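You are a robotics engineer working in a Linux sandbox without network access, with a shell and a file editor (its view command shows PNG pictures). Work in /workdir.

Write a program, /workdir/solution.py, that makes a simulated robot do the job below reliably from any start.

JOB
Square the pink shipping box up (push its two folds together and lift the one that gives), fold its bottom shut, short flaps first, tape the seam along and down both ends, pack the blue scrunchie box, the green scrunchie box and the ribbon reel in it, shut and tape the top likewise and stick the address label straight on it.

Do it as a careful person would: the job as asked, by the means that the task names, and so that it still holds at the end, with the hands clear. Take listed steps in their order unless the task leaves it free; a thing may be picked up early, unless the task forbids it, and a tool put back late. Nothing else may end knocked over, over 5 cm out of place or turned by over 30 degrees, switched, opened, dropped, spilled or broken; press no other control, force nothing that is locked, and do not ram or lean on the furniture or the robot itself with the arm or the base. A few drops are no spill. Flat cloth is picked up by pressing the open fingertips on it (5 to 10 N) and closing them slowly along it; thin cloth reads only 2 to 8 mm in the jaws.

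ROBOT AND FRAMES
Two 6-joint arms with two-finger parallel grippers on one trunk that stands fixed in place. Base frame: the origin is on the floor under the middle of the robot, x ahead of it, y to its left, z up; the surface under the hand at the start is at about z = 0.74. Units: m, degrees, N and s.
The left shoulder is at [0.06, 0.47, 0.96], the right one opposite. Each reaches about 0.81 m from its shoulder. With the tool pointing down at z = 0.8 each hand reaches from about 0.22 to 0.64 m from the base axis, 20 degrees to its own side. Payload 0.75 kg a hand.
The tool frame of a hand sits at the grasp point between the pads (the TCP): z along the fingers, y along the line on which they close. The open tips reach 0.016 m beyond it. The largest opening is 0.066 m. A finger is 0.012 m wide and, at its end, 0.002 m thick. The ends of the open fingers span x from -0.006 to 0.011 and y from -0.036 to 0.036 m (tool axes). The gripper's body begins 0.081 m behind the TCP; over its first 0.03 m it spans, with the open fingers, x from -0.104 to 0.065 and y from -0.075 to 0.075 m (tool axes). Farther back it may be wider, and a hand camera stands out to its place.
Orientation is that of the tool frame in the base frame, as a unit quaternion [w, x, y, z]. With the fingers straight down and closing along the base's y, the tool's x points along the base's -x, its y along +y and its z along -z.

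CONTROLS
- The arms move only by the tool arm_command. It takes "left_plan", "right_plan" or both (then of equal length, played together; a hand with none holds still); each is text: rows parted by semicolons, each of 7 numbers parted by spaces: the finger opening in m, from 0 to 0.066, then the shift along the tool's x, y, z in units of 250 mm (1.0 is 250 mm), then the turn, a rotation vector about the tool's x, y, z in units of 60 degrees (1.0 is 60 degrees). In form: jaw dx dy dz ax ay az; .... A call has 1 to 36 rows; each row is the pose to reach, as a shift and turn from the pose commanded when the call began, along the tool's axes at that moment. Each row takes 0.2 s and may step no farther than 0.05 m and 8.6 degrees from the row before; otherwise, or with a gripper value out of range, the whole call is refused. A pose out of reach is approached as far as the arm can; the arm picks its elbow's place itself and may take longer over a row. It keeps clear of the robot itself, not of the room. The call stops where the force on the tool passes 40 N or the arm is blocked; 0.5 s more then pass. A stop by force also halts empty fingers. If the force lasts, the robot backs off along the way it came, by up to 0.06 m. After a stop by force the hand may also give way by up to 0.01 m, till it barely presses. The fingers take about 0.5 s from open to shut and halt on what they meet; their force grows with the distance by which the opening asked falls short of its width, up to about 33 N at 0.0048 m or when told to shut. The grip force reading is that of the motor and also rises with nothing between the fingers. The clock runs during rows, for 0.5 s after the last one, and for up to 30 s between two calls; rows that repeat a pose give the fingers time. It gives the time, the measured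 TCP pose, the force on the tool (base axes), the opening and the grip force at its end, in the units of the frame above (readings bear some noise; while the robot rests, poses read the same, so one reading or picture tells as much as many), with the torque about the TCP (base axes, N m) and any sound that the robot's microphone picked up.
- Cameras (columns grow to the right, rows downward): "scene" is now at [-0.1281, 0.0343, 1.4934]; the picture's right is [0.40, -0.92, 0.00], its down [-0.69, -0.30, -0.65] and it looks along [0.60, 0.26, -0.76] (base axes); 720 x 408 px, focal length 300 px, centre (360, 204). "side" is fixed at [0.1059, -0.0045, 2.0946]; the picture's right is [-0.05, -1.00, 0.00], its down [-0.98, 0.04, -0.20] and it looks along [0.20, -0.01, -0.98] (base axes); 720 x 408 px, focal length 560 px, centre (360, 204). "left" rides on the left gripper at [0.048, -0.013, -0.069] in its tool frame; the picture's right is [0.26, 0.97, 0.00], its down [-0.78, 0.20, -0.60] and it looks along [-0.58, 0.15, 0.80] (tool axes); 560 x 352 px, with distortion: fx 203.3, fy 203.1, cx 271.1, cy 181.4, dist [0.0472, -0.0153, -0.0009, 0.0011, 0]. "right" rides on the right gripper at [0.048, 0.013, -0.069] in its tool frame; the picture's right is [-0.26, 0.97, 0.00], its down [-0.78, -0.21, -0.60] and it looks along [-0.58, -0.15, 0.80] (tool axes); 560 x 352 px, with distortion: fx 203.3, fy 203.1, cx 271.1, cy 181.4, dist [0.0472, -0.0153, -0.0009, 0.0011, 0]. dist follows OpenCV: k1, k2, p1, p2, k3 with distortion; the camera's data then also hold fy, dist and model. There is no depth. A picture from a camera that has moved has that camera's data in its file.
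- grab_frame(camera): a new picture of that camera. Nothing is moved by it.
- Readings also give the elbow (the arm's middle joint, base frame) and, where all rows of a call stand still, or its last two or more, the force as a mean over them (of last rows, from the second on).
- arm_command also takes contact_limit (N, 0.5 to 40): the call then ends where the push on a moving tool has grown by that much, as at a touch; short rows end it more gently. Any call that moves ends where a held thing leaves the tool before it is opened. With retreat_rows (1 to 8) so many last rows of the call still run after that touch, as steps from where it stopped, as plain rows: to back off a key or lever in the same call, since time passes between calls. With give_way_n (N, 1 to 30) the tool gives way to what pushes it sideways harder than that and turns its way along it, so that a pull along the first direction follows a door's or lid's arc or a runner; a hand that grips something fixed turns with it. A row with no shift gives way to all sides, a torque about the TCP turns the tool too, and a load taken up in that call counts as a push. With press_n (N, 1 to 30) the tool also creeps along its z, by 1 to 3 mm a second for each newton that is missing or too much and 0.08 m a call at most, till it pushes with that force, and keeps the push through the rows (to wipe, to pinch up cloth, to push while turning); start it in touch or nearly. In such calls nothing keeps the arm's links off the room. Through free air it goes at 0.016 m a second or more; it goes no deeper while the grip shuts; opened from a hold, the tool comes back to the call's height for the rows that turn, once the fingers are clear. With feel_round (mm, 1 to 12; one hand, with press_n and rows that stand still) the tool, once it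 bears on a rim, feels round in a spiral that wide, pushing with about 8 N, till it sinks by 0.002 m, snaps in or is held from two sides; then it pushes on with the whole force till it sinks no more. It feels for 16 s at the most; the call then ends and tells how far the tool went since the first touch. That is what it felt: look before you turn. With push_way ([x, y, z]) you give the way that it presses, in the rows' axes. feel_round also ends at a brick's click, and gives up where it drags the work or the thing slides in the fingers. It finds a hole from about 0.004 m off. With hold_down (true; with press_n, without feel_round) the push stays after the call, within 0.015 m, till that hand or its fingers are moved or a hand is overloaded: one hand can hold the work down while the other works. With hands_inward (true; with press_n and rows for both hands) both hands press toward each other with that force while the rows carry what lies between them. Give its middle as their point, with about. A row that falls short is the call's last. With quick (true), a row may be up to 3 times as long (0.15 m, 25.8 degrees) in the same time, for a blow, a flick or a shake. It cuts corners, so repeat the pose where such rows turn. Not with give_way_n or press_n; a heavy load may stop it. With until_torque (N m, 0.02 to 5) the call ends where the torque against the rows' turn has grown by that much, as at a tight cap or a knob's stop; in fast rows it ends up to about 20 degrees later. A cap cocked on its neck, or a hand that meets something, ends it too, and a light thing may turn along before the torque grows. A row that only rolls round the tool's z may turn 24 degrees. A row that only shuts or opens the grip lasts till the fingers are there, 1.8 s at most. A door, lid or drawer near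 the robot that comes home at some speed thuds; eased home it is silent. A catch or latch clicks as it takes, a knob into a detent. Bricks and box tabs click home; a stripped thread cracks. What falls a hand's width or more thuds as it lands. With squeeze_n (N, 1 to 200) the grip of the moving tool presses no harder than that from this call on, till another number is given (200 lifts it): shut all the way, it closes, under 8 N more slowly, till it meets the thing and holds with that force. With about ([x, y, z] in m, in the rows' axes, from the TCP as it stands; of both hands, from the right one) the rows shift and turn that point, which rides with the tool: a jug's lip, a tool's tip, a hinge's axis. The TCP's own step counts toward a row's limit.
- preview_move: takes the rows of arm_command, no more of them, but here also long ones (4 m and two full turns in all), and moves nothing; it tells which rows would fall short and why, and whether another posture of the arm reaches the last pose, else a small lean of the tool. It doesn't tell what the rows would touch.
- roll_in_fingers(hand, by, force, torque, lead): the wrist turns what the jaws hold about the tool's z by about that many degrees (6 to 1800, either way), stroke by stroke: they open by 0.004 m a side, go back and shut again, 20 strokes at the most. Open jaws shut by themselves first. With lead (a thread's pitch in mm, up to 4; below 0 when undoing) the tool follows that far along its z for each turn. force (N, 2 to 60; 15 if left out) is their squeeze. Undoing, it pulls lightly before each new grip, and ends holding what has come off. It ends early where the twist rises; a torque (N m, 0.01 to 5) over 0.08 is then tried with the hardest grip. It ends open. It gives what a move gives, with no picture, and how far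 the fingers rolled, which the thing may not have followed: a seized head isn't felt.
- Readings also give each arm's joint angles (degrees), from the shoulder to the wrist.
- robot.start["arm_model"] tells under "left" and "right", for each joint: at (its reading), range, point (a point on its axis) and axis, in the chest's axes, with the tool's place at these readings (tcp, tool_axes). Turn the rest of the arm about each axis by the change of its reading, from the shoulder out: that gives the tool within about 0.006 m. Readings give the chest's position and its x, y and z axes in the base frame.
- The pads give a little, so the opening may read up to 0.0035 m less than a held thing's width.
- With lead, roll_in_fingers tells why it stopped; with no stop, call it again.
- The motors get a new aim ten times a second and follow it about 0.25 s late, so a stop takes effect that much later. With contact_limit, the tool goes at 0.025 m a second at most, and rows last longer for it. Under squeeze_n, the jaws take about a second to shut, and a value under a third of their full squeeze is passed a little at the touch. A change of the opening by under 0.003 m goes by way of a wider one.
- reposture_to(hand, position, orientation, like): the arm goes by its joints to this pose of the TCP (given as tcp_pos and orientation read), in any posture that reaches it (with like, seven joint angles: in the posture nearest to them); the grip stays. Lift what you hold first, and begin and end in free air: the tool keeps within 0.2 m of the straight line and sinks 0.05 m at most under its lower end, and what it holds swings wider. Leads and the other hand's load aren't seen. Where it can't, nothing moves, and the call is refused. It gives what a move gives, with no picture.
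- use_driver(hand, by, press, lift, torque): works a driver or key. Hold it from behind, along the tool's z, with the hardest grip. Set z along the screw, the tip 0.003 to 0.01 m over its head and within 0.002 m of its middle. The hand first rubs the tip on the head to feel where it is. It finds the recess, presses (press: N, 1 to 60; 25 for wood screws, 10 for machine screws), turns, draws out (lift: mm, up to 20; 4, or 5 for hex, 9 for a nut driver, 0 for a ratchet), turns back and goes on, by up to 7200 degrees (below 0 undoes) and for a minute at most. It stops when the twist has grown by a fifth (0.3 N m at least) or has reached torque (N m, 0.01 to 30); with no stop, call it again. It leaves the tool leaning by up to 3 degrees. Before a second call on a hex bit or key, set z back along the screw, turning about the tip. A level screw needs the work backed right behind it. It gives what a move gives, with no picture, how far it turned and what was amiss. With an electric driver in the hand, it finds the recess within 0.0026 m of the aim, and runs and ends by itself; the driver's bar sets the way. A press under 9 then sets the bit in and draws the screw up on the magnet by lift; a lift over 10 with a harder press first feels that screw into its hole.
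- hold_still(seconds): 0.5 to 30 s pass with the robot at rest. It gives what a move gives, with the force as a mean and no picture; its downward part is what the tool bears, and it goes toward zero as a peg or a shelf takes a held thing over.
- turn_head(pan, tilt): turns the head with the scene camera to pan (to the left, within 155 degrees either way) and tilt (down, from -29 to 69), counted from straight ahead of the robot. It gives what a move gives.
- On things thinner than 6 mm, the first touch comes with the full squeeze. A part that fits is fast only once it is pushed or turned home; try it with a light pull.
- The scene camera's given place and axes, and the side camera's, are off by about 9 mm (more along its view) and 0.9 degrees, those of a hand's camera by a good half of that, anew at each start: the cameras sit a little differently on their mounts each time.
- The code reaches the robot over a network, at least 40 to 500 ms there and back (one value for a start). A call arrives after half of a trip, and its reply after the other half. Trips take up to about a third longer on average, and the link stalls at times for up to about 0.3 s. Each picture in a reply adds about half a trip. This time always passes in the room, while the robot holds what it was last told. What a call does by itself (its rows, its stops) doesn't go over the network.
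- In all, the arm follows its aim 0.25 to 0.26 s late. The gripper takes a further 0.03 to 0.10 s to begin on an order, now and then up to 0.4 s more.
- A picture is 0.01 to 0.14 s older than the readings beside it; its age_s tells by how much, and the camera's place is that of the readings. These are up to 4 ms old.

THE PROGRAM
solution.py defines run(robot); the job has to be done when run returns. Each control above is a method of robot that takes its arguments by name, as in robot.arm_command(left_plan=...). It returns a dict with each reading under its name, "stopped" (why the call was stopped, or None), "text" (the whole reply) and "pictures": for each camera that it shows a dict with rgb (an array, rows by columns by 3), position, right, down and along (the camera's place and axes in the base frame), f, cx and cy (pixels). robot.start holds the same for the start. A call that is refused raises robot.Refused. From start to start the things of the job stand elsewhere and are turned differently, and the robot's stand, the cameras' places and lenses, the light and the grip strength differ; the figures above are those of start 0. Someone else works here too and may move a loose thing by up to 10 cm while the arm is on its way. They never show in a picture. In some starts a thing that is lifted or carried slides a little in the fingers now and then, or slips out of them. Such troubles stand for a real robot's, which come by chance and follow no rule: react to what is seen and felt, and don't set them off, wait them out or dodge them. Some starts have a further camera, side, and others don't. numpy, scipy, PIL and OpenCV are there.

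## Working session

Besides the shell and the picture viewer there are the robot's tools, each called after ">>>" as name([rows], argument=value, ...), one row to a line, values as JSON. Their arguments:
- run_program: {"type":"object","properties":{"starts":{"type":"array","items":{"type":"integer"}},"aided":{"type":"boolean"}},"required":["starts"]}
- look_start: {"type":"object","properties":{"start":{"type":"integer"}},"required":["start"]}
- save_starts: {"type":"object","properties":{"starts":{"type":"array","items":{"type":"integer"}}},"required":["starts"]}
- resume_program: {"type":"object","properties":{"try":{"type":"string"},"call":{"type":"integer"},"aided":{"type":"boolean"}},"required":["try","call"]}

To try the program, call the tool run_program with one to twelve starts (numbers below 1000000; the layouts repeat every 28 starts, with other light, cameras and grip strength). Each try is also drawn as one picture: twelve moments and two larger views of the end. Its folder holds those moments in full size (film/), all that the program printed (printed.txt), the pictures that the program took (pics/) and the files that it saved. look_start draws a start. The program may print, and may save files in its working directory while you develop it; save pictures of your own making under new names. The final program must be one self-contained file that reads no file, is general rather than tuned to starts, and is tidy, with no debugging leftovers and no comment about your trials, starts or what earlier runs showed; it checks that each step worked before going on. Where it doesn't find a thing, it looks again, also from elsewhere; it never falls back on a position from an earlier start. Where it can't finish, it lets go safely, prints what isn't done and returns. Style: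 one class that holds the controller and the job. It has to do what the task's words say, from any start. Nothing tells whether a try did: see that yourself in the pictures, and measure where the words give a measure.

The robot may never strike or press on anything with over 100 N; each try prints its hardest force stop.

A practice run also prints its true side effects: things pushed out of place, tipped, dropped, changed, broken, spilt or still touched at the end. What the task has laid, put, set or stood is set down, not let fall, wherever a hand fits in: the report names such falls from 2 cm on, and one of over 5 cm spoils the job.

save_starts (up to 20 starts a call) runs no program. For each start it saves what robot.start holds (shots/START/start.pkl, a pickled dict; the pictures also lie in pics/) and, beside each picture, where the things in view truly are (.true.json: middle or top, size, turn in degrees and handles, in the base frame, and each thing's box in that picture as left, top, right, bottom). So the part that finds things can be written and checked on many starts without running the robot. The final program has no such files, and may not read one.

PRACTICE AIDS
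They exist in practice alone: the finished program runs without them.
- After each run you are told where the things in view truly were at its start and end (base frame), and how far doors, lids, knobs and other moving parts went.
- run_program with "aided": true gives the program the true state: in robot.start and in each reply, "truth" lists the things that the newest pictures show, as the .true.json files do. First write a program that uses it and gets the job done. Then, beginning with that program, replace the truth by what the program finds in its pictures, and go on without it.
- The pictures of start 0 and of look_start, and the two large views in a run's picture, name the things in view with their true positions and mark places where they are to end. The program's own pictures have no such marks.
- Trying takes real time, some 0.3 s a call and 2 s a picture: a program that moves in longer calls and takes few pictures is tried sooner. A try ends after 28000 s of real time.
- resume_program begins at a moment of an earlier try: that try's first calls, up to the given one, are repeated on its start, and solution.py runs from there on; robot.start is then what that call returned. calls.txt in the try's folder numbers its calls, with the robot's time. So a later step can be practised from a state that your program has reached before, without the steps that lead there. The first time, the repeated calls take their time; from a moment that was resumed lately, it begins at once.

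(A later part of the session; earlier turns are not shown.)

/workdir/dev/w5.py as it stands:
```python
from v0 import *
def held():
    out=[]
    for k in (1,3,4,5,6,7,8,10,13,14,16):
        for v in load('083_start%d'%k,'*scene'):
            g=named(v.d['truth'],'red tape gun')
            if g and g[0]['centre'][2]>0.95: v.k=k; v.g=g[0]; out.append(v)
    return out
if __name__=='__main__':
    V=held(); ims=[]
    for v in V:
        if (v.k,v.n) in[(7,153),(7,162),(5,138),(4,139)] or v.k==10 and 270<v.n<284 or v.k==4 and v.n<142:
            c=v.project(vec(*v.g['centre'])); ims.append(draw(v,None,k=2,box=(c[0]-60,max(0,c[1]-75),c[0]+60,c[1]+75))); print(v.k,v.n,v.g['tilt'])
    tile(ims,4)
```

```bash
cd /workdir/dev; cat p1_see.py
```

```text
# ---------------------------------------------------------------------- shapes

LONG, SHORT, CARD, FLAP = 0.21, 0.15, 0.0035, 0.075
CORNERS = np.array([[i, j, k] for i in (0, 1) for j in (0, 1) for k in (0, 1)], float)


def block(origin, *edges):
    return origin + CORNERS @ np.array(edges)


def brick(x, y, yaw, length, width, height, foot=TABLE):
    u, v = length * heading(yaw), width * heading(yaw + 90)
    return block(vec(x, y, foot) - u / 2 - v / 2, u, v, height * UP)


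def drum(x, y, radius, height, foot=TABLE):
    ring = np.array([vec(x, y, foot) + radius * heading(angle) for angle in range(0, 360, 15)])
    return np.vstack([ring, ring + height * UP])


def carton(front, e, inward, skew, bottom=(0, 0, 0, 0), top=(0, 0, 0, 0)):
    """The plates of the box. front is the middle of the front wall's inner face, e runs along that wall,
    skew is the angle between the walls; the flaps' angles go front, right, back, left."""
    axis = -np.cross(e, inward)
    side = SHORT * (cos(skew) * e + sin(skew) * inward)
    corners = [front - LONG / 2 * e, front + LONG / 2 * e, front + LONG / 2 * e + side, front - LONG / 2 * e + side]
    plates = []
    for k, start in enumerate(corners):
        run = corners[(k + 1) % 4] - start
        along = unit(run)
        out = np.cross(axis, along)
        half = 0.0445 if k % 2 else 0.048
        plates.append(block(start - half * axis, run, 2 * half * axis, CARD * out))
        for way, angle in ((-axis, bottom[k]), (axis, top[k])):
            plates.append(block(start + half * way + 0.003 * along, run - 0.006 * along,
                                FLAP * (cos(angle) * way - sin(angle) * out), CARD * (sin(angle) * way + cos(angle) * out)))
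    return plates


def flat_top(x, y, yaw):
    """The upper layer of the flat box whose middle lies here: the lower one is too dark to count."""
    e, n = heading(yaw), heading(yaw + 90)
    left, crease, right = (vec(x, y, z) + s * e for s, z in ((-0.18, 0.7458), (-0.03, 0.7522), (0.18, 0.7522)))
    return [block(a + inset * e - half * n, b - a - 2 * inset * e, 2 * half * n, -0.002 * UP)
            for a, b, wall, flaps in ((left, crease, 0.0445, 0.1208), (crease, right, 0.048, 0.123))
            for inset, half in ((0, wall), (0.0035, flaps))]


def lying_carton(place):
    """The opened box on its front wall, whose middle, yaw and skew are given."""
    return carton(vec(*place[:2], TABLE + CARD), heading(place[2]), UP, place[3])


def standing_carton(place, upright, flaps):
    """The box with this middle, yaw and skew, upright on its shut bottom or upside down on its open top;
    flaps are the angles of the upper ones: near, right, far and left."""
    e, n = heading(place[2]), heading(place[2] + 90)
    inward = -n if upright else n
    front = vec(*place[:2], 0.7905 if upright else 0.863) - SHORT / 2 * (cos(place[3]) * e + sin(place[3]) * inward)
    if upright:
        return carton(front, e, inward, place[3], (90,) * 4, flaps[[2, 1, 0, 3]])
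    return carton(front, e, inward, place[3], flaps)


def footprint(name, place):
    """Upright blocks (see gap_to) that enclose a thing."""
    parts = {"flat box": [(0, 0, 0.36, 0.246, 0.753)], "reel": [(0, 0, 0.052, 0.052, 0.767)],
             "label": [(0.052, 0, 0.118, 0.12, 0.816), (0, 0, 0.06, 0.076, 0.817)],
             "gun": [(0.035, 0.008, 0.104, 0.104, 0.798), (-0.089, -0.017, 0.13, 0.026, 0.783), (0.12, -0.03, 0.07, 0.06, 0.798)]}
    return [(*(place[:2] + (rz(place[2]) @ vec(u, v, 0))[:2]), place[2], length, width, top)
            for u, v, length, width, top in parts.get(name, [(0, 0, 0.105, 0.052, 0.774)])]


def fingertips(p, R):
    """The ends of the open fingers of a tool in this pose."""
    return [p + np.array([(x, side * (0.0325 + y), 0.016 - d) for d in (0, 0.028)
                          for x in (-0.0013 - 0.2 * d, 0.0085 + 0.24 * d) for y in (0, 0.0017 + 0.34 * d)]) @ R.T
            for side in (-1, 1)]


def scrunchie_box(place):
    return [brick(*place[:3], 0.105, 0.052, 0.034)]


def ribbon(place):
    return [drum(*place[:2], 0.0245, 0.025, TABLE + 0.002)]


def label(place):
    return [brick(*place[:3], 0.06, 0.076, 0.0003, 0.8157)]


def bent_label(middle, yaw, near, far):
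    """A label that is creased a third of its length from the near edge; both parts rise by the angles given."""
    ahead, aside = heading(yaw), 0.076 * heading(yaw + 90)
    return [block(middle - 0.01 * ahead - aside / 2, aside, length * (cos(angle) * way + sin(angle) * UP), 0.0003 * UP)
            for length, way, angle in ((0.02, -ahead, near), (0.04, ahead, far))]


def gun_handle(place):
    x, y, _ = vec(*place[:2], 0) - 0.089 * heading(place[2]) - 0.017 * heading(place[2] + 90)
    return [brick(x, y, place[2], 0.128, 0.021, 0.023, 0.7575)]


def gun_roll(place):
    x, y, _ = vec(*place[:2], 0) + 0.035 * heading(place[2]) + 0.008 * heading(place[2] + 90)
    return [drum(x, y, 0.0535, 0.048, 0.745)]


def gun_tape(place):
    """The roll, and the tape from there round the roller."""
    nose = np.vstack([drum(*ROLLER[:2], 0.012, 0.048, 0.745)[::2], drum(0.06, -0.05, 0.0005, 0.048, 0.745)[::12]])
    return [*gun_roll(place), vec(*place[:2], 0) + nose @ rz(place[2]).T]


# ---------------------------------------------------------------------- pictures


def ramp(x, low, high):
    return np.clip((x - low) / (high - low), 0, 1)


def pink(r, b, light):
    return ramp(r, 0.17, 0.3) * ramp(r, 0.95, 0.8) * ramp(b, -0.17, -0.07) * ramp(b, 0.45, 0.33) * ramp(light, 0.1, 0.2)


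def blue(r, b, light):
    return ramp(r, -0.3, -0.55) * ramp(b, -0.05, 0.08) * ramp(light, 0.08, 0.16)


def green(r, b, light):
    return ramp(r + b, -0.25, -0.42) * ramp(r, -0.04, -0.12) * ramp(b, -0.08, -0.17) * ramp(light, 0.12, 0.22)


def purple(r, b, light):
    return ramp(b, 0.2, 0.4) * ramp(r, 0.05, 0.2) * ramp(b - r, -0.05, 0.08) * ramp(light, 0.1, 0.18)


def red(r, b, light):
    return ramp(r, 0.7, 0.95) * ramp(b, -0.45, -0.3) * ramp(b, 0.45, 0.3) * ramp(light, 0.06, 0.12)


def amber(r, b, light):
    return ramp(r, 0.15, 0.3) * ramp(b, -0.35, -0.6) * ramp(light, 0.08, 0.16)


def white(r, b, light):
    return ramp(light, 0.55, 0.8) * ramp(np.hypot(r, b), 0.25, 0.15)


def dark(r, b, light):
    return ramp(light, 0.5, 0.35) * ramp(r, 0.25, 0.1)


class View:
    """A picture with its camera; colours are counted against that of the table."""

    def __init__(self, name, picture, joints=None):
        self.name, self.joints = name, joints
        self.rgb = cv2.GaussianBlur(picture["rgb"].astype(np.float32), (0, 0), 0.6)
        self.given = vec(*picture["position"]), np.column_stack([picture[k] for k in ("right", "down", "along")])
        self.position, self.axes = self.given
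        self.focal = vec(picture["f"], picture.get("fy", picture["f"]))
        self.centre = vec(picture["cx"], picture["cy"]) - 0.5
        self.dist = picture.get("dist", np.zeros(5))
        self.grey = np.full(3, 160.0)

    def correct(self, error):
        """Sets the camera's true place: error holds a hand's joint offsets, then the mount's shift (mm) and turn."""
        position, axes = self.given
        if self.joints is None:
            self.position, self.axes = position + axes @ error[:3] / 1000, axes @ turned(error[3:])
            return
        p, R = forward(self.name, self.joints)
        true_p, true_R = forward(self.name, self.joints + error[:6])
        self.position = true_p + true_R @ (R.T @ (position - p) + error[6:9] / 1000)
        self.axes = true_R @ turned(error[9:]) @ R.T @ axes

    def bend(self, x, y):
        k1, k2, p1, p2, k3 = self.dist
        r2 = np.minimum(x * x + y * y, 3.5)
        return 1 + r2 * (k1 + r2 * (k2 + r2 * k3)), 2 * p1 * x * y + p2 * (r2 + 2 * x * x), p1 * (r2 + 2 * y * y) + 2 * p2 * x * y

    def project(self, points):
        x, y, z = np.moveaxis((points - self.position) @ self.axes, -1, 0)
        x, y = x / np.maximum(z, 1e-4), y / np.maximum(z, 1e-4)
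        scale, dx, dy = self.bend(x, y)
        return self.centre + self.focal * np.stack([x * scale + dx, y * scale + dy], -1)

    def rays(self, pixels):
        x0, y0 = x, y = np.moveaxis((pixels - self.centre) / self.focal, -1, 0)
        for _ in range(6):
            scale, dx, dy = self.bend(x, y)
            x, y = (x0 - dx) / scale, (y0 - dy) / scale
        return unit(np.stack([x, y, np.ones_like(x)], -1) @ self.axes.T)

    def shows(self, pixels, margin=1):
        return np.all((pixels >= margin) & (pixels <= vec(*self.rgb.shape[1::-1]) - 1 - margin), axis=-1)

    def colours(self, pixels):
        """Colours at these pixels; black beyond the picture."""
        at = np.moveaxis(pixels, -1, 0)[::-1]
        found = np.stack([map_coordinates(self.rgb[..., k], at, order=1, mode="nearest") for k in range(3)], -1)
        return found * self.shows(pixels)[..., None] / self.grey

    def share(self, hue, points):
        """How much each of these points of the room looks like the hue, 0 to 1."""
        return like(hue, self.colours(self.project(points)))

    def search(self, layers, region, yaws):
        """The place and yaw within region (x from, x to, y from, y to) where a pattern fits best, and how well.
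        Each layer is a hue, a height, and a function that weighs the places along and across the pattern."""
        step, half = 0.004, 55
        xs, ys = (np.arange(low - half * step, high + half * step, step) for low, high in (region[:2], region[2:]))
        grid = np.stack(np.meshgrid(xs, ys, 0, indexing="ij"), -1)[:, :, 0]
        shares = [self.share(hue, grid + level * UP).astype(np.float32) for hue, level, _ in layers]
        around = step * np.stack(np.meshgrid(*[np.arange(-half, half + 1)] * 2, 0, indexing="ij"), -1)[:, :, 0]
        best = (-1.0, None)
        for yaw in yaws:
            score = 0
            for share, (_, _, pattern) in zip(shares, layers):
                weights = pattern(around @ heading(yaw), around @ heading(yaw + 90))
                score = score + cv2.filter2D(share, -1, weights.astype(np.float32))[half:-half, half:-half]
            i, j = np.unravel_index(np.argmax(score), score.shape)
            if score[i, j] > best[0]:
                best = float(score[i, j]), vec(xs[i + half], ys[j + half], yaw)
        return best[1], best[0] / len(layers)

    def table_edges(self):
        """The x of the table's near edge, or of where the robot hides it, and the y of its left edge."""
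        xs, ys = np.arange(0.16, 0.47, 0.004), np.arange(0.08, 0.42, 0.004)
        colours = self.colours(self.project(np.stack(np.meshgrid(xs, ys, TABLE, indexing="ij"), -1)[:, :, 0]))
        bare = like(lambda r, b, light: (np.hypot(r, b) < 0.13) & (light > 0.42), colours)
        left = ys[np.flatnonzero(bare.mean(0) > 0.15).max(initial=0)]
        return xs[np.argmax(bare[:, ys <= left].mean(1) > 0.2)], left

    def table_grey(self):
        """The colour of the bare table in this picture."""
        spots = np.stack(np.meshgrid(np.arange(0.26, 0.6, 0.008), np.arange(-0.5, 0.3, 0.008), TABLE), -1).reshape(-1, 3)
        found = self.colours(self.project(spots)) * self.grey + 4
        found = found[found.min(1) > 0.6 * np.percentile(found.min(1), 95)]
        tints = np.log(found[:, [0, 2]] / found[:, 1:2])
        middle = np.zeros(2)
        for radius in (0.22, 0.15, 0.1, 0.06):
            near = np.linalg.norm(tints - middle, axis=1) < radius
            middle = np.median(tints[near], axis=0) if near.any() else middle
        return found[near] - 4

    def outline(self, solids, others=(), spacing=3.0, clear=3.5):
        """Points on the outline of convex solids against the background, each as two corners' numbers and the
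        fraction between them, with its pixel and the outward direction there; others may stand in the way."""
        cones, samples, first = [], [], 0
        for number, solid in enumerate([*solids, *others]):
            rays = solid - self.position
            frame = tool(unit(rays).sum(0), x=self.axes[:, 0] + 0.37 * self.axes[:, 1])
            local = rays @ frame
            hull = cv2.convexHull((1e3 * local[:, :2] / np.maximum(local[:, 2:], 1e-4)).astype(np.float32), returnPoints=False)[:, 0]
            a, b = hull, np.roll(hull, -1)
            walls = unit(np.cross(rays[a], rays[b]))
            cones.append(walls * np.sign(walls @ frame[:, 2])[:, None])
            if number < len(solids):
                counts = np.rint(np.linalg.norm(unit(rays[a]) - unit(rays[b]), axis=1) * self.focal[0] / spacing + 0.3)
                samples += [(first + i, first + j, (k + 0.5) / count, *wall)
                            for i, j, count, wall in zip(a, b, counts.astype(int), cones[-1]) for k in range(count)]
                first += len(solid)
        samples = np.array(samples).reshape(-1, 6)
        points = on_edges(solids, samples)
        pixels = self.project(points)
        corners = np.vstack(solids)
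        run = self.project(points + 1e-4 * unit(corners[samples[:, 1].astype(int)] - corners[samples[:, 0].astype(int)])) - pixels
        outward = unit(run[:, ::-1] * (1, -1) + 1e-12)
        outward *= np.sign(((self.project(points - 1e-4 * samples[:, 3:]) - pixels) * outward).sum(1))[:, None]

        def covered(step, which):
            rays = self.rays(pixels + step * outward)
            return np.any([np.all(rays @ walls.T > 0, axis=1) for walls in which], axis=0)

        free = self.shows(pixels, 5) & (unit(points - self.position) @ self.axes[:, 2] > 0.5)
        free &= ~covered(0.15, cones) & ~covered(clear, cones) & covered(-2.5, cones[:len(solids)])
        return samples[free, :3], pixels[free], outward[free]

    def edges(self, hue, solids, reach, others=()):
        """Looks across the solids' outline, up to reach pixels away, for where the hue ends.
        Gives the outline's points for which it is found, the pixels there, the directions, and how many lay open to view."""
        samples, pixels, outward = self.outline(solids, others)
        steps = np.arange(-reach - 4, reach + 4.1, 0.5)
        lines = pixels[:, None] + steps[:, None] * outward[:, None]
        colours = self.colours(lines)
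        shares = like(hue, colours)
        count = len(steps) - 16
        inner = sum(shares[:, k:k + count] for k in range(2, 7)) / 5
        outer = sum(shares[:, k:k + count] for k in range(10, 15)) / 5
        score = inner - outer + 0.2 * (shares[:, 7:7 + count] - shares[:, 9:9 + count])
        best = np.argmax(score - 0.15 * np.abs(steps[8:-8]) / reach, axis=1)
        rows = np.arange(len(best))
        window = colours[rows[:, None], best[:, None] + np.arange(17)]
        inside, outside = window[:, :4].mean(1), window[:, -4:].mean(1)
        good = (inner - outer)[rows, best] > 0.6
        good &= self.shows(lines[rows, best + 16]) & ((hue is white) | (outside.mean(1) > 0.4))
        across = inside - outside if hue in (white, dark) else np.cross(np.cross(outside, inside), outside)
        mix = ((window - outside[:, None]) * across[:, None]).sum(2) / (((inside - outside) * across).sum(1)[:, None] + 1e-9)
        shift = 0.5 * (np.clip(mix[:, 3:14], -0.2, 1.2).sum(1) - 5.5)
        found = pixels + (steps[best + 8] + shift)[:, None] * outward
        middle = len(steps) // 2
        hidden = colours[:, middle - 8:middle + 9].mean(2).min(1) < 0.3
        tried = len(good) if hue in (white, dark) else max((good | ~hidden).sum(), 0.25 * len(good))
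        return samples[good], found[good], outward[good], tried


def like(hue, colours):
    c = colours + 0.025
    return hue(np.log(c[..., 0] / c[..., 1]), np.log(c[..., 2] / c[..., 1]), colours.mean(-1))


def patch(length, width, ahead=0.0, aside=0.0, inner=1.0, outer=-1.0):
    """A pattern for View.search: a rectangle, and a border of 0.02 m round it."""
    def weights(u, v):
        beyond = np.maximum(np.abs(u - ahead) - length / 2, np.abs(v - aside) - width / 2)
        inside, border = beyond < 0, (beyond > 0.003) & (beyond < 0.023)
        return inner * inside / inside.sum() + outer * border / border.sum()
    return weights


ITEMS = ("blue box", "green box", "reel")
PACKING = (30, 0.023)  # a hand's lean on an item, and how far off the middle it holds it
HOLDS = (PACKING, (15, 0.012), (0, 0), (44, 0.023), (30, 0.04))
FLAT_PLACE = np.array([0.395, -0.18, -79.0])  # the best place to open the box
STANDING_PLACE = np.array([0.38, -0.13, -75.0])
SQUARE_PLACE = np.array([0.355, -0.105, -58.0])
TAPING_PLACE = np.array([0.355, -0.168, -66.0])
PACKING_PLACE = np.array([0.335, -0.075, -90.0])
END = LONG / 2 + CARD  # from the box's middle to the outside of an end wall
GUN_GRIP = np.array([-0.045, -0.017, 0.766])  # the TCP's place on a gun that lies at the origin
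GUN_PITCH = 55  # how steeply the fingers point down there
ROLLER = np.array([0.141, -0.051, 0.769])
PINCH = (0.014, 0.0127)  # how far before and beside its middle the fingertips hold the label
# For each thing: how to search for it (layers, region, yaws, least score) and the parts to fit.
THINGS = {
    "flat box": ([(pink, 0.75, patch(0.36, 0.246))], (0.22, 0.62, -0.5, 0.12), range(-140, -39, 5), 0.45,
                 [(pink, lambda place: flat_top(*place[:3]))]),
    "blue box": ([(blue, 0.764, patch(0.11, 0.06))], (0.18, 0.68, -0.4, 0.38), range(0, 180, 10), 0.3, [(blue, scrunchie_box)]),
    "green box": ([(green, 0.764, patch(0.11, 0.06))], (0.18, 0.68, -0.4, 0.38), range(0, 180, 10), 0.3, [(green, scrunchie_box)]),
    "reel": ([(purple, 0.76, patch(0.05, 0.05))], (0.18, 0.68, -0.4, 0.38), [0], 0.25, [(purple, ribbon)]),
    "gun": ([(red, 0.775, patch(0.13, 0.026, -0.089, -0.017)), (red, 0.795, patch(0.055, 0.055, 0.035, 0.008)),
             (amber, 0.793, patch(0.06, 0.06, 0.035, 0.008, -0.5, 1))], (0.28, 0.62, -0.72, -0.28), range(-30, 55, 4), 0.3,
            [(red, gun_handle), (amber, gun_roll)]),
    "label": ([(white, 0.816, patch(0.06, 0.076)), (dark, 0.816, patch(0.06, 0.076, 0, 0, 0, 1)),
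               (dark, 0.815, patch(0.05, 0.1, 0.07, 0, 1, 0))], (0.3, 0.7, -0.1, 0.33), range(-50, 55, 5), 0.45, [(white, label)]),
}


def on_edges(solids, samples):
    corners = np.vstack(solids)
    a, b = corners[samples[:, 0].astype(int)], corners[samples[:, 1].astype(int)]
    return a + samples[:, 2:3] * (b - a)


def fit(terms, guess, spread, reaches=(12, 6, 3, 2), cameras=None, others=()):
    """Moves some numbers, each within about its spread, till outlines lie on the edges in pictures.
    Each term is a view, a hue and a function that makes solids of the numbers; cameras, if given, sets the views'
    cameras from them. Gives the numbers, their uncertainty, and for each term the share of its outline that agrees."""
    guess, spread = np.asarray(guess, float), np.asarray(spread, float)
    x = np.zeros(len(guess))

    def solids(x):
        if cameras:
            cameras(guess + x * spread)
        made = {shape: shape(guess + x * spread) for shape in {term[2] for term in terms}}
        return [made[term[2]] for term in terms]

    def misses(x):
        return [((term[0].project(on_edges(shape, samples)) - found) * outward).sum(1)
                for term, shape, (samples, found, outward, _) in zip(terms, solids(x), seen)]

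    for reach in reaches:
        seen = [view.edges(hue, shape, reach, others) for (view, hue, _), shape in zip(terms, solids(x))]
        for step in range(4):
            miss = np.concatenate(misses(x))
            if step % 2 == 0:
                slope = np.column_stack([(np.concatenate(misses(x + 1e-3 * d)) - miss) / 1e-3 for d in np.eye(len(x))])
            weight = 0.25 / (max(0.6, reach / (2 + step))**2 + miss**2)
            normal = slope.T @ (slope * weight[:, None]) + np.eye(len(x))
            x = x - np.linalg.solve(normal, slope.T @ (weight * miss) + x)
    agree = np.array([(np.abs(miss) < 1.3).sum() / max(edges[3], 8) for miss, edges in zip(misses(x), seen)])
    return guess + x * spread, spread * np.sqrt(np.diag(np.linalg.inv(normal))), agree
```

```bash
cd /workdir/dev; cat p3_look.py p4_items.py p9_job.py; cat w6.py
```

```text
    # ------------------------------------------------------------------ looking

    def look(self, camera):
        picture = self.robot.grab_frame(camera=camera)["pictures"][camera]
        view = View(camera, picture, None if camera == "scene" else self.read_joints(camera))
        view.correct(self.error[camera])
        if camera not in self.grey:
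            self.grey[camera] = np.median(view.table_grey(), axis=0)
        view.grey = self.grey[camera]
        return view

    def put_on_map(self, name, place):
        self.things[name], self.walls[name] = place, footprint(name, place)
        for x, y, yaw, length, width, _ in self.walls[name] if name in (*ITEMS, "flat box") else ():
            corners = brick(x, y, yaw, length, width, 0)
            self.leaflet = max(self.leaflet, corners[corners[:, 1] < -0.02, 0].max(initial=0) + 0.005)

    def find(self, name, view):
        """Searches a view for a thing, and notes its place."""
        layers, region, yaws, least, parts = THINGS[name]
        guess, score = view.search(layers, region, yaws)
        if score >= least:
            reaches = (4, 3, 2) if view.name == "scene" else (12, 6, 3, 2)
            self.put_on_map(name, fit([(view, *part) for part in parts], guess, (0.008, 0.008, 6), reaches)[0])
        return score >= least

    def confirm(self, name, view):
        """Measures a thing from near by, where it was last seen or wherever the view shows it."""
        for attempt in range(2):
            place, doubt, agree = fit([(view, *part) for part in THINGS[name][4]], self.things[name], (0.01, 0.01, 6), (16, 8, 4, 2))
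            if agree.mean() > 0.18 and doubt[:2].max() < 0.002 and (name == "reel" or doubt[2] < 2):
                self.put_on_map(name, place)
                return True
            if attempt or not self.find(name, view):
                return False

    def survey(self, *names, hands=HANDS):
        """Finds things with the scene camera; for what that misses, the hands' cameras look from above."""
        view = self.look("scene")
        missing = [name for name in names if not self.find(name, view)]
        if missing:
            self.park(*hands)
            view = self.look("scene")
            missing = [name for name in missing if not self.find(name, view)]
        for hand, x, y in (("left", 0.28, 0.2), ("left", 0.42, 0.1), ("right", 0.28, -0.15), ("right", 0.42, -0.4)):
            if missing and hand in hands:
                self.bring(**{hand: (vec(x, y, 1.04), tool(-UP, x=vec(-1, 0, 0)))})
                near = self.look(hand)
                missing = [name for name in missing if not self.find(name, near)]
                self.park(hand)
        if missing:
            raise Failed("cannot find the " + " and the ".join(missing))
        return view

    def viewpoints(self, hand, target, count):
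        """Postures, as unlike each other as may be, from which the hand's camera sees the flat box."""
        options = []
        for tilt, way, far, roll in product((8, 25, 42, 55), range(0, 360, 30), (0.24, 0.32, 0.4), range(0, 360, 30)):
            along = sin(tilt) * heading(way) - cos(tilt) * UP
            R = tool(along, x=heading(roll)) @ ry(10)
            p = target - far * along - R @ vec(0.048, 0, -0.069)
            q = inverse(hand, p, R)
            if (q is not None and 0.86 < p[2] < 1.12 and abs(q[3]) < 95 and 20 < q[4] < 112 and abs(q[5]) < 150
                    and 28 < q[2] < 130 and p[0] > 0.24 and MIRROR[hand] * p[1] < 0.12 and self.room(hand, p, R) > 0.06):
                options.append(q)
        options = np.array(options)
        chosen = [options[np.argmin(options[:, 5])]]
        while len(chosen) < count:
            apart = np.linalg.norm((options[:, None] - chosen) * (2, 2, 1.5, 1, 1.3, 0.7), axis=2).min(1)
            chosen.append(options[np.argmax(apart)])
        return sorted(chosen, key=lambda q: q[5])

    def calibrate(self, attempt):
        """Works out how far the joints and cameras are off, from pictures of the flat box and the fingertips."""
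        self.jaw.update(dict.fromkeys(HANDS, OPEN))
        self.take_stock()
        views = [self.look("scene")]
        before = self.things["flat box"]
        for hand in HANDS:
            for q in self.viewpoints(hand, vec(*before[:2], TABLE), 7):
                self.travel(**{hand: q})
                views.append(self.look(hand))
            self.park(hand)
            own = [view for view in views if view.name == hand]
            self.grey[hand] = np.median(np.vstack([view.table_grey() for view in own]), axis=0)
            for view in own:
                view.grey = self.grey[hand]
        self.survey("flat box")
        if np.abs((self.things["flat box"] - before) / (0.003, 0.003, 0.8)).max() > 1:
            raise Failed("the flat box was moved while the cameras measured it")
        part = {"left": slice(3, 15), "right": slice(15, 27), "scene": slice(27, 33)}

        def cameras(x):
            for view in views:
                view.correct(x[part[view.name]])

        def tips(view):
            return lambda x: fingertips(*forward(view.name, view.joints + x[part[view.name]][:6]))

        terms = [(view, *THINGS["flat box"][4][0]) for view in views] + [(view, dark, tips(view)) for view in views[1:]]
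        arm = (1.2, 0.7, 0.7, 3, 1.3, 1.3, 4, 4, 9, 0.5, 0.5, 0.5)
        x, _, agree = fit(terms, (*before, *np.zeros(30)), (0.012, 0.012, 1.5, *arm, *arm, 6, 6, 10, 0.6, 0.6, 0.6),
                          (36, 28, 20, 12, 6, 3, 2), cameras)
        if min(np.median(agree[1:8]), np.median(agree[8:15])) < 0.35:
            raise Failed("the cameras' pictures of the flat box do not agree")
        self.error = {camera: x[numbers] for camera, numbers in part.items()}
        for hand in HANDS:
            self.joints[hand] = self.joints[hand] + self.error[hand][:6] - self.offset[hand]
            self.offset[hand] = self.error[hand][:6]
        self.take_stock()

    def take_stock(self):
        """Maps the table and all that lies on it."""
        view = self.survey(*THINGS)
        self.edges = view.table_edges()
        self.walls["dresser"] = [(0.76, self.edges[1] + 0.43, 0, 0.8, 0.8, 0.865), (0.84, self.edges[1] + 0.46, 0, 0.8, 0.8, 1.33)]

    def see_box(self, shape, guess, spread, cameras=("scene",)):
        """Fits the opened box, given by its place and further numbers; searches round the guess if it is not there."""
        views = [self.look(camera) for camera in cameras]
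        best = None
        for shift in sorted(product((0, -1, 1), repeat=3), key=lambda s: np.abs(s).sum()):
            start = vec(*guess)
            start[:3] += np.multiply(shift, (0.06, 0.06, 22))
            x, _, agree = fit([(view, pink, shape) for view in views], start, spread, (12, 8, 5, 3, 2))
            if best is None or agree.mean() > best[1]:
                best = x, agree.mean()
            if best[1] > 0.6:
                break
        if best[1] < 0.3:
            raise Failed("the box does not look as it should")
        return best[0]

    def set_box(self, place):
        self.box = vec(*place)
        tall = self.rim() + FLAP * cos(min(self.flaps)) + 0.003
        self.walls["box"] = [(*place[:3], LONG + 2 * CARD + SHORT * abs(cos(place[3])), SHORT * sin(place[3]) + 2 * CARD, tall)]

    def see_standing(self, *cameras, doubt=1.0):
        """Measures the standing box; gives how far it lies from where it was thought to be."""
        was = self.box
        self.set_box(self.see_box(lambda place: standing_carton(place, self.upright, self.flaps), was,
                                  doubt * vec(0.01, 0.01, 3, 2), cameras or ("scene",)))
        return np.linalg.norm((self.box - was)[:3] * (1, 1, 0.002))

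    def rim(self):
        """The height of the standing box's long upper creases."""
        return 0.838 if self.upright else 0.912

    def frame(self):
        """The standing box's middle at the height of its rim, and its long and short axes."""
        return vec(*self.box[:2], self.rim()), heading(self.box[2]), heading(self.box[2] + 90)
    # ------------------------------------------------------------------ the things to pack

    def item_grip(self, name, place, side, hold, tilt):
        """Pose of a hand that holds an item across, leans over toward the bearing side and tilts across that."""
        m, (lean, off) = heading(side), hold
        R = turned(tilt * m) @ tool(-cos(lean) * UP - sin(lean) * m, x=m)
        tip = vec(*place[:2], 0.753) if name == "reel" else vec(*place[:2], 0.76 - 0.00025 * abs(tilt)) - off * m
        return tip - R @ TIP, R

    def item_grips(self, hand, name, place, holds, least=0.004):
        """The grips (side, hold, tilt) with which a hand can take an item at a place, each after its merit, best first."""
        found = []
        for side, hold in product(range(0, 360, 30) if name == "reel" else (place[2], place[2] + 180), holds):
            for tilt in (0,) if name == "reel" else (0, -7, 7, -15, 15):
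                p, R = self.item_grip(name, place, side, hold, tilt)
                room = self.fits(hand, [(p, R), (p + 0.06 * UP, R)], jaw=0.06, ignore=(name, "table"), stretch=0.585)
                if room > least:
                    twist = abs(self.posture(hand, p, R)[5])
                    found.append((min(room, 0.02) - 2e-5 * twist - 1e-3 * HOLDS.index(hold) - 3e-4 * abs(tilt), (side, hold, tilt)))
                if room > 0.012:
                    break
        return sorted(found, reverse=True)

    def in_the_way(self, name, place):
        """Whether an item lies where the box is worked on, or where the left hand cannot take it for packing."""
        corners = brick(*footprint(name, place)[0][:5], 0)
        return np.any((corners[:, 1] < 0.05) & (corners[:, 0] < 0.54)) or not self.item_grips("left", name, place, [PACKING])

    def free_spots(self, name, low):
        """Free places for an item on the table to the left of y = low, those that leave most room for others first."""
        near, left = self.edges
        spots = []
        for x, y, yaw in product(np.arange(near + 0.032, 0.5, 0.012), np.arange(low + 0.028, left - 0.025, 0.012),
                                 [0] if name == "reel" else (0, 90, 45, 135)):
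            _, _, _, length, width, _ = footprint(name, vec(x, y, yaw))[0]
            rim = np.array([(u * length, v * width, 0) for u, v in product((-0.5, -0.25, 0, 0.25, 0.5), (-0.5, 0, 0.5))])
            rim = vec(x, y, 0.745) + rim @ rz(yaw).T
            gap = min(gap_to(wall, rim).min() for other, walls in self.walls.items() if other not in (name, "table") for wall in walls)
            if gap > 0.015 and rim[:, 0].min() > near + 0.004 and low < rim[:, 1].min() and rim[:, 1].max() < left - 0.008:
                spots.append((rim[:, 0].max() - 0.6 * min(rim[:, 1].min(), low + 0.07) - 0.5 * min(gap, 0.04), x, y, yaw))
        return [vec(*spot[1:]) for spot in sorted(spots)]

    def plan_removal(self, name, low):
        """A hand, a grip, and a place left of y = low with the grip there; the right hand only brings an item nearer to the left."""
        was = self.things[name]
        settled = [other for other in ITEMS if other != name and other in self.things and not self.in_the_way(other, self.things[other])]
        hand = "left" if self.item_grips("left", name, was, HOLDS, -0.005) else "right"
        spots = self.free_spots(name, low if hand == "left" else -0.06)
        options = []
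        for merit, grip in self.item_grips(hand, name, was, HOLDS, -0.005)[:3]:
            for spot in spots:
                ends = self.item_grips(hand, name, spot, grip[1:2])
                later = ends and self.item_grips("left", name, spot, [PACKING])
                if later:
                    self.put_on_map(name, spot)
                    if not any(self.in_the_way(other, self.things[other]) for other in settled):
                        worth = min(merit, 0.006) + min(ends[0][0], later[0][0], 0.006) - 1e-4 * abs(later[0][1][2])
                        options.append((worth, -len(options), (hand, grip, spot, ends[0][1])))
                    self.put_on_map(name, was)
                    if options and options[-1][0] == min(merit, 0.006) + 0.006:
                        break
        return max(options)[2] if options else None

    def take_item(self, hand, name, grip):
        """Takes an item and lifts it a little."""
        seen = self.things[name]
        p, R = self.item_grip(name, seen, *grip)
        self.jaw[hand] = OPEN
        self.bring(**{hand: (p + 0.06 * UP, R)})
        if not self.confirm(name, self.look(hand)) or np.linalg.norm(self.things[name][:2] - seen[:2]) > 0.015:
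            raise Failed(f"the {name} is no longer where it was")
        side = grip[0] + (0 if name == "reel" else wrap(self.things[name][2] - grip[0], 180))
        p, R = self.item_grip(name, self.things[name], side, *grip[1:])
        self.move(hand, p + 0.03 * UP, R, speed=0.08)
        self.learn(hand)
        down = self.go(**{hand: [(p + 0.009 * UP,), (None,), (None, None, 0.059), (p,)]}, speed=0.04)
        if not down or self.short(hand)[2] > 0.008 or not self.clasp(hand, 0.028, 0.058):
            self.go(**{hand: [(None, None, OPEN)] * 2 + [(p + 0.06 * UP,)]})
            raise Failed(f"the fingers missed the {name}")
        level = self.item_grip(name, self.things[name], side, grip[1], 0)
        body = brick(*footprint(name, self.things[name])[0][:5], 0.034)
        self.carried[hand] = 0.04, TIP, (body - level[0]) @ level[1]
        del self.things[name], self.walls[name]
        self.carry(hand, name, 0.02, [(p + 0.05 * UP,)], speed=0.08)

    def set_down(self, hand, name, spot, grip):
        p, R = self.item_grip(name, spot, *grip)
        p = p + 0.0006 * abs(grip[2]) * UP
        self.bring(**{hand: (p + 0.05 * UP, R)})
        self.carry(hand, name, 0.02, [(p + 0.012 * UP,), (p + 0.0005 * UP,)], speed=0.05)
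        self.grip(hand, 0.061)
        self.carried[hand] = None
        self.shift(hand, 0.06 * UP, speed=0.1)
        self.put_on_map(name, spot)

    def remove(self, name, hand, grip, spot, end_grip):
        self.take_item(hand, name, grip)
        self.set_down(hand, name, spot, end_grip)
        if hand == "right":
            self.park(hand)

    def clear_table(self):
        """Moves the things to pack out of the way, to where the left hand can take them later."""
        moved = set()
        for _ in range(6):
            names = [name for name in ITEMS if name not in moved and self.in_the_way(name, self.things[name])]
            names.sort(key=lambda name: (name == "reel", -self.things[name][1]))
            plans = ((name, self.plan_removal(name, low)) for low in (0.054, 0.03) for name in names)
            name, plan = next(((name, plan) for name, plan in plans if plan), (None, None))
            if not plan:
                return
            self.remove(name, *plan)
            if plan[0] == "left":
                moved.add(name)

    # ------------------------------------------------------------------ the job

    def persist(self, step, hands=HANDS, tries=4):
        """Runs a step; where it fails, backs the hands off and tries again."""
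        for attempt in range(tries):
            try:
                return step(attempt)
            except Failed as trouble:
                print(f"Try {attempt + 1}: {trouble}.")
                self.withdraw(*hands)
                if attempt == tries - 1 or isinstance(trouble, Spoilt):
                    raise

    def steps(self):
        return [("measuring the table", self.calibrate), ("opening the box", self.open_flat), ("standing it up", self.stand_up),
                ("squaring it", self.square), ("shutting its bottom", self.shut), ("taping its bottom", self.tape),
                ("turning it over", self.turn_over), *((f"packing the {name}", partial(self.pack, name)) for name in ITEMS),
                ("shutting its top", self.shut), ("taping its top", self.tape), ("labelling it", self.stick_label)]

    def work(self):
        self.last = self.robot.turn_head(pan=-5, tilt=52)
        self.park(*HANDS)
        steps = self.steps()
        for done, (_, step) in enumerate(steps):
            try:
                self.persist(step)
            except (Failed, self.robot.Refused) as trouble:
                print(f"Stopped, as {trouble}. Not done: {', '.join(name for name, _ in steps[done:])}.")
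                return
        print("The box is packed, taped and labelled.")
from w5 import *
def see(v,multi=True):
    p,R=v.d['tools']['right']; u=heading(0); axes=tool(cos(55)*u-sin(55)*UP,x=-u).T@ry(3)
    def placed(points,s): return p+s[4:]+(points-GUN_GRIP+vec(s[2],0,s[3]))@(R@axes@ry(s[0])@rz(s[1])).T
    terms=[(v,hue,lambda s,shape=shape:[placed(x,s) for x in shape((0,0,0))]) for hue,shape in((red,gun_handle),(amber,gun_tape))]
    best=None
    for a,w in ((0,0),(-7,0),(7,0),(0,0.01),(0,-0.01)):
        g=np.zeros(7); g[0]=a; g[3]=w
        s,sd,ag=fit(terms,g,(5,1.2,0.006,0.005,0.0025,0.0025,0.0025),(12,8,5,3,2))
        if best is None or ag.sum()>best[1].sum()+0.05: best=s,ag
        if best[1].min()>0.5: break
    return best,placed,terms
ims=[];prev=None
for v in held():
    if v.g['centre'][1]>-0.28 or prev==(v.k,v.n-2): continue
    prev=(v.k,v.n)
    (s,ag),placed,terms=see(v); b=v.d['box']; e,n=heading(b[2]),heading(b[2]+90); F=np.array([e,n,UP]); g=v.g
    d=unit(vec(*g['centre'])-g['handles'][0]); w=unit(-n-d*(d@-n)); u=turned(-10.8*w)@d; vv=np.cross(w,u); tr=vec(*g['centre'])+0.141*u-0.051*vv
    tb=named(v.d['truth'],'pink shipping box'); be=F@(vec(*b[:2],0)-(vec(*tb[0]['centre'][:2],0)+(1 if tb[0]['centre'][2]>.8 else -1)*0.0765*heading(tb[0]['yaw']+90))) if tb else 0*e
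    print(v.k,v.n,'%.1f %.1f'%tuple(s[:2]),(s[2:]*1e3).round(),(ag*100).round(),'model',(1e3*(F@(placed(ROLLER,0*s)-tr)-be)).round(),'fit',(1e3*(F@(placed(ROLLER,s)-tr)-be)).round(),g['tilt'])
    if (v.k,v.n) in((4,139),(7,153),(10,274),(6,156)):
        c=v.project(vec(*g['centre'])); ims.append(draw(v,terms[1][2](s),v.edges(amber,terms[1][2](s),2),k=3,box=(c[0]-45,max(0,c[1]-45),c[0]+45,c[1]+65)))
tile(ims,4)
```

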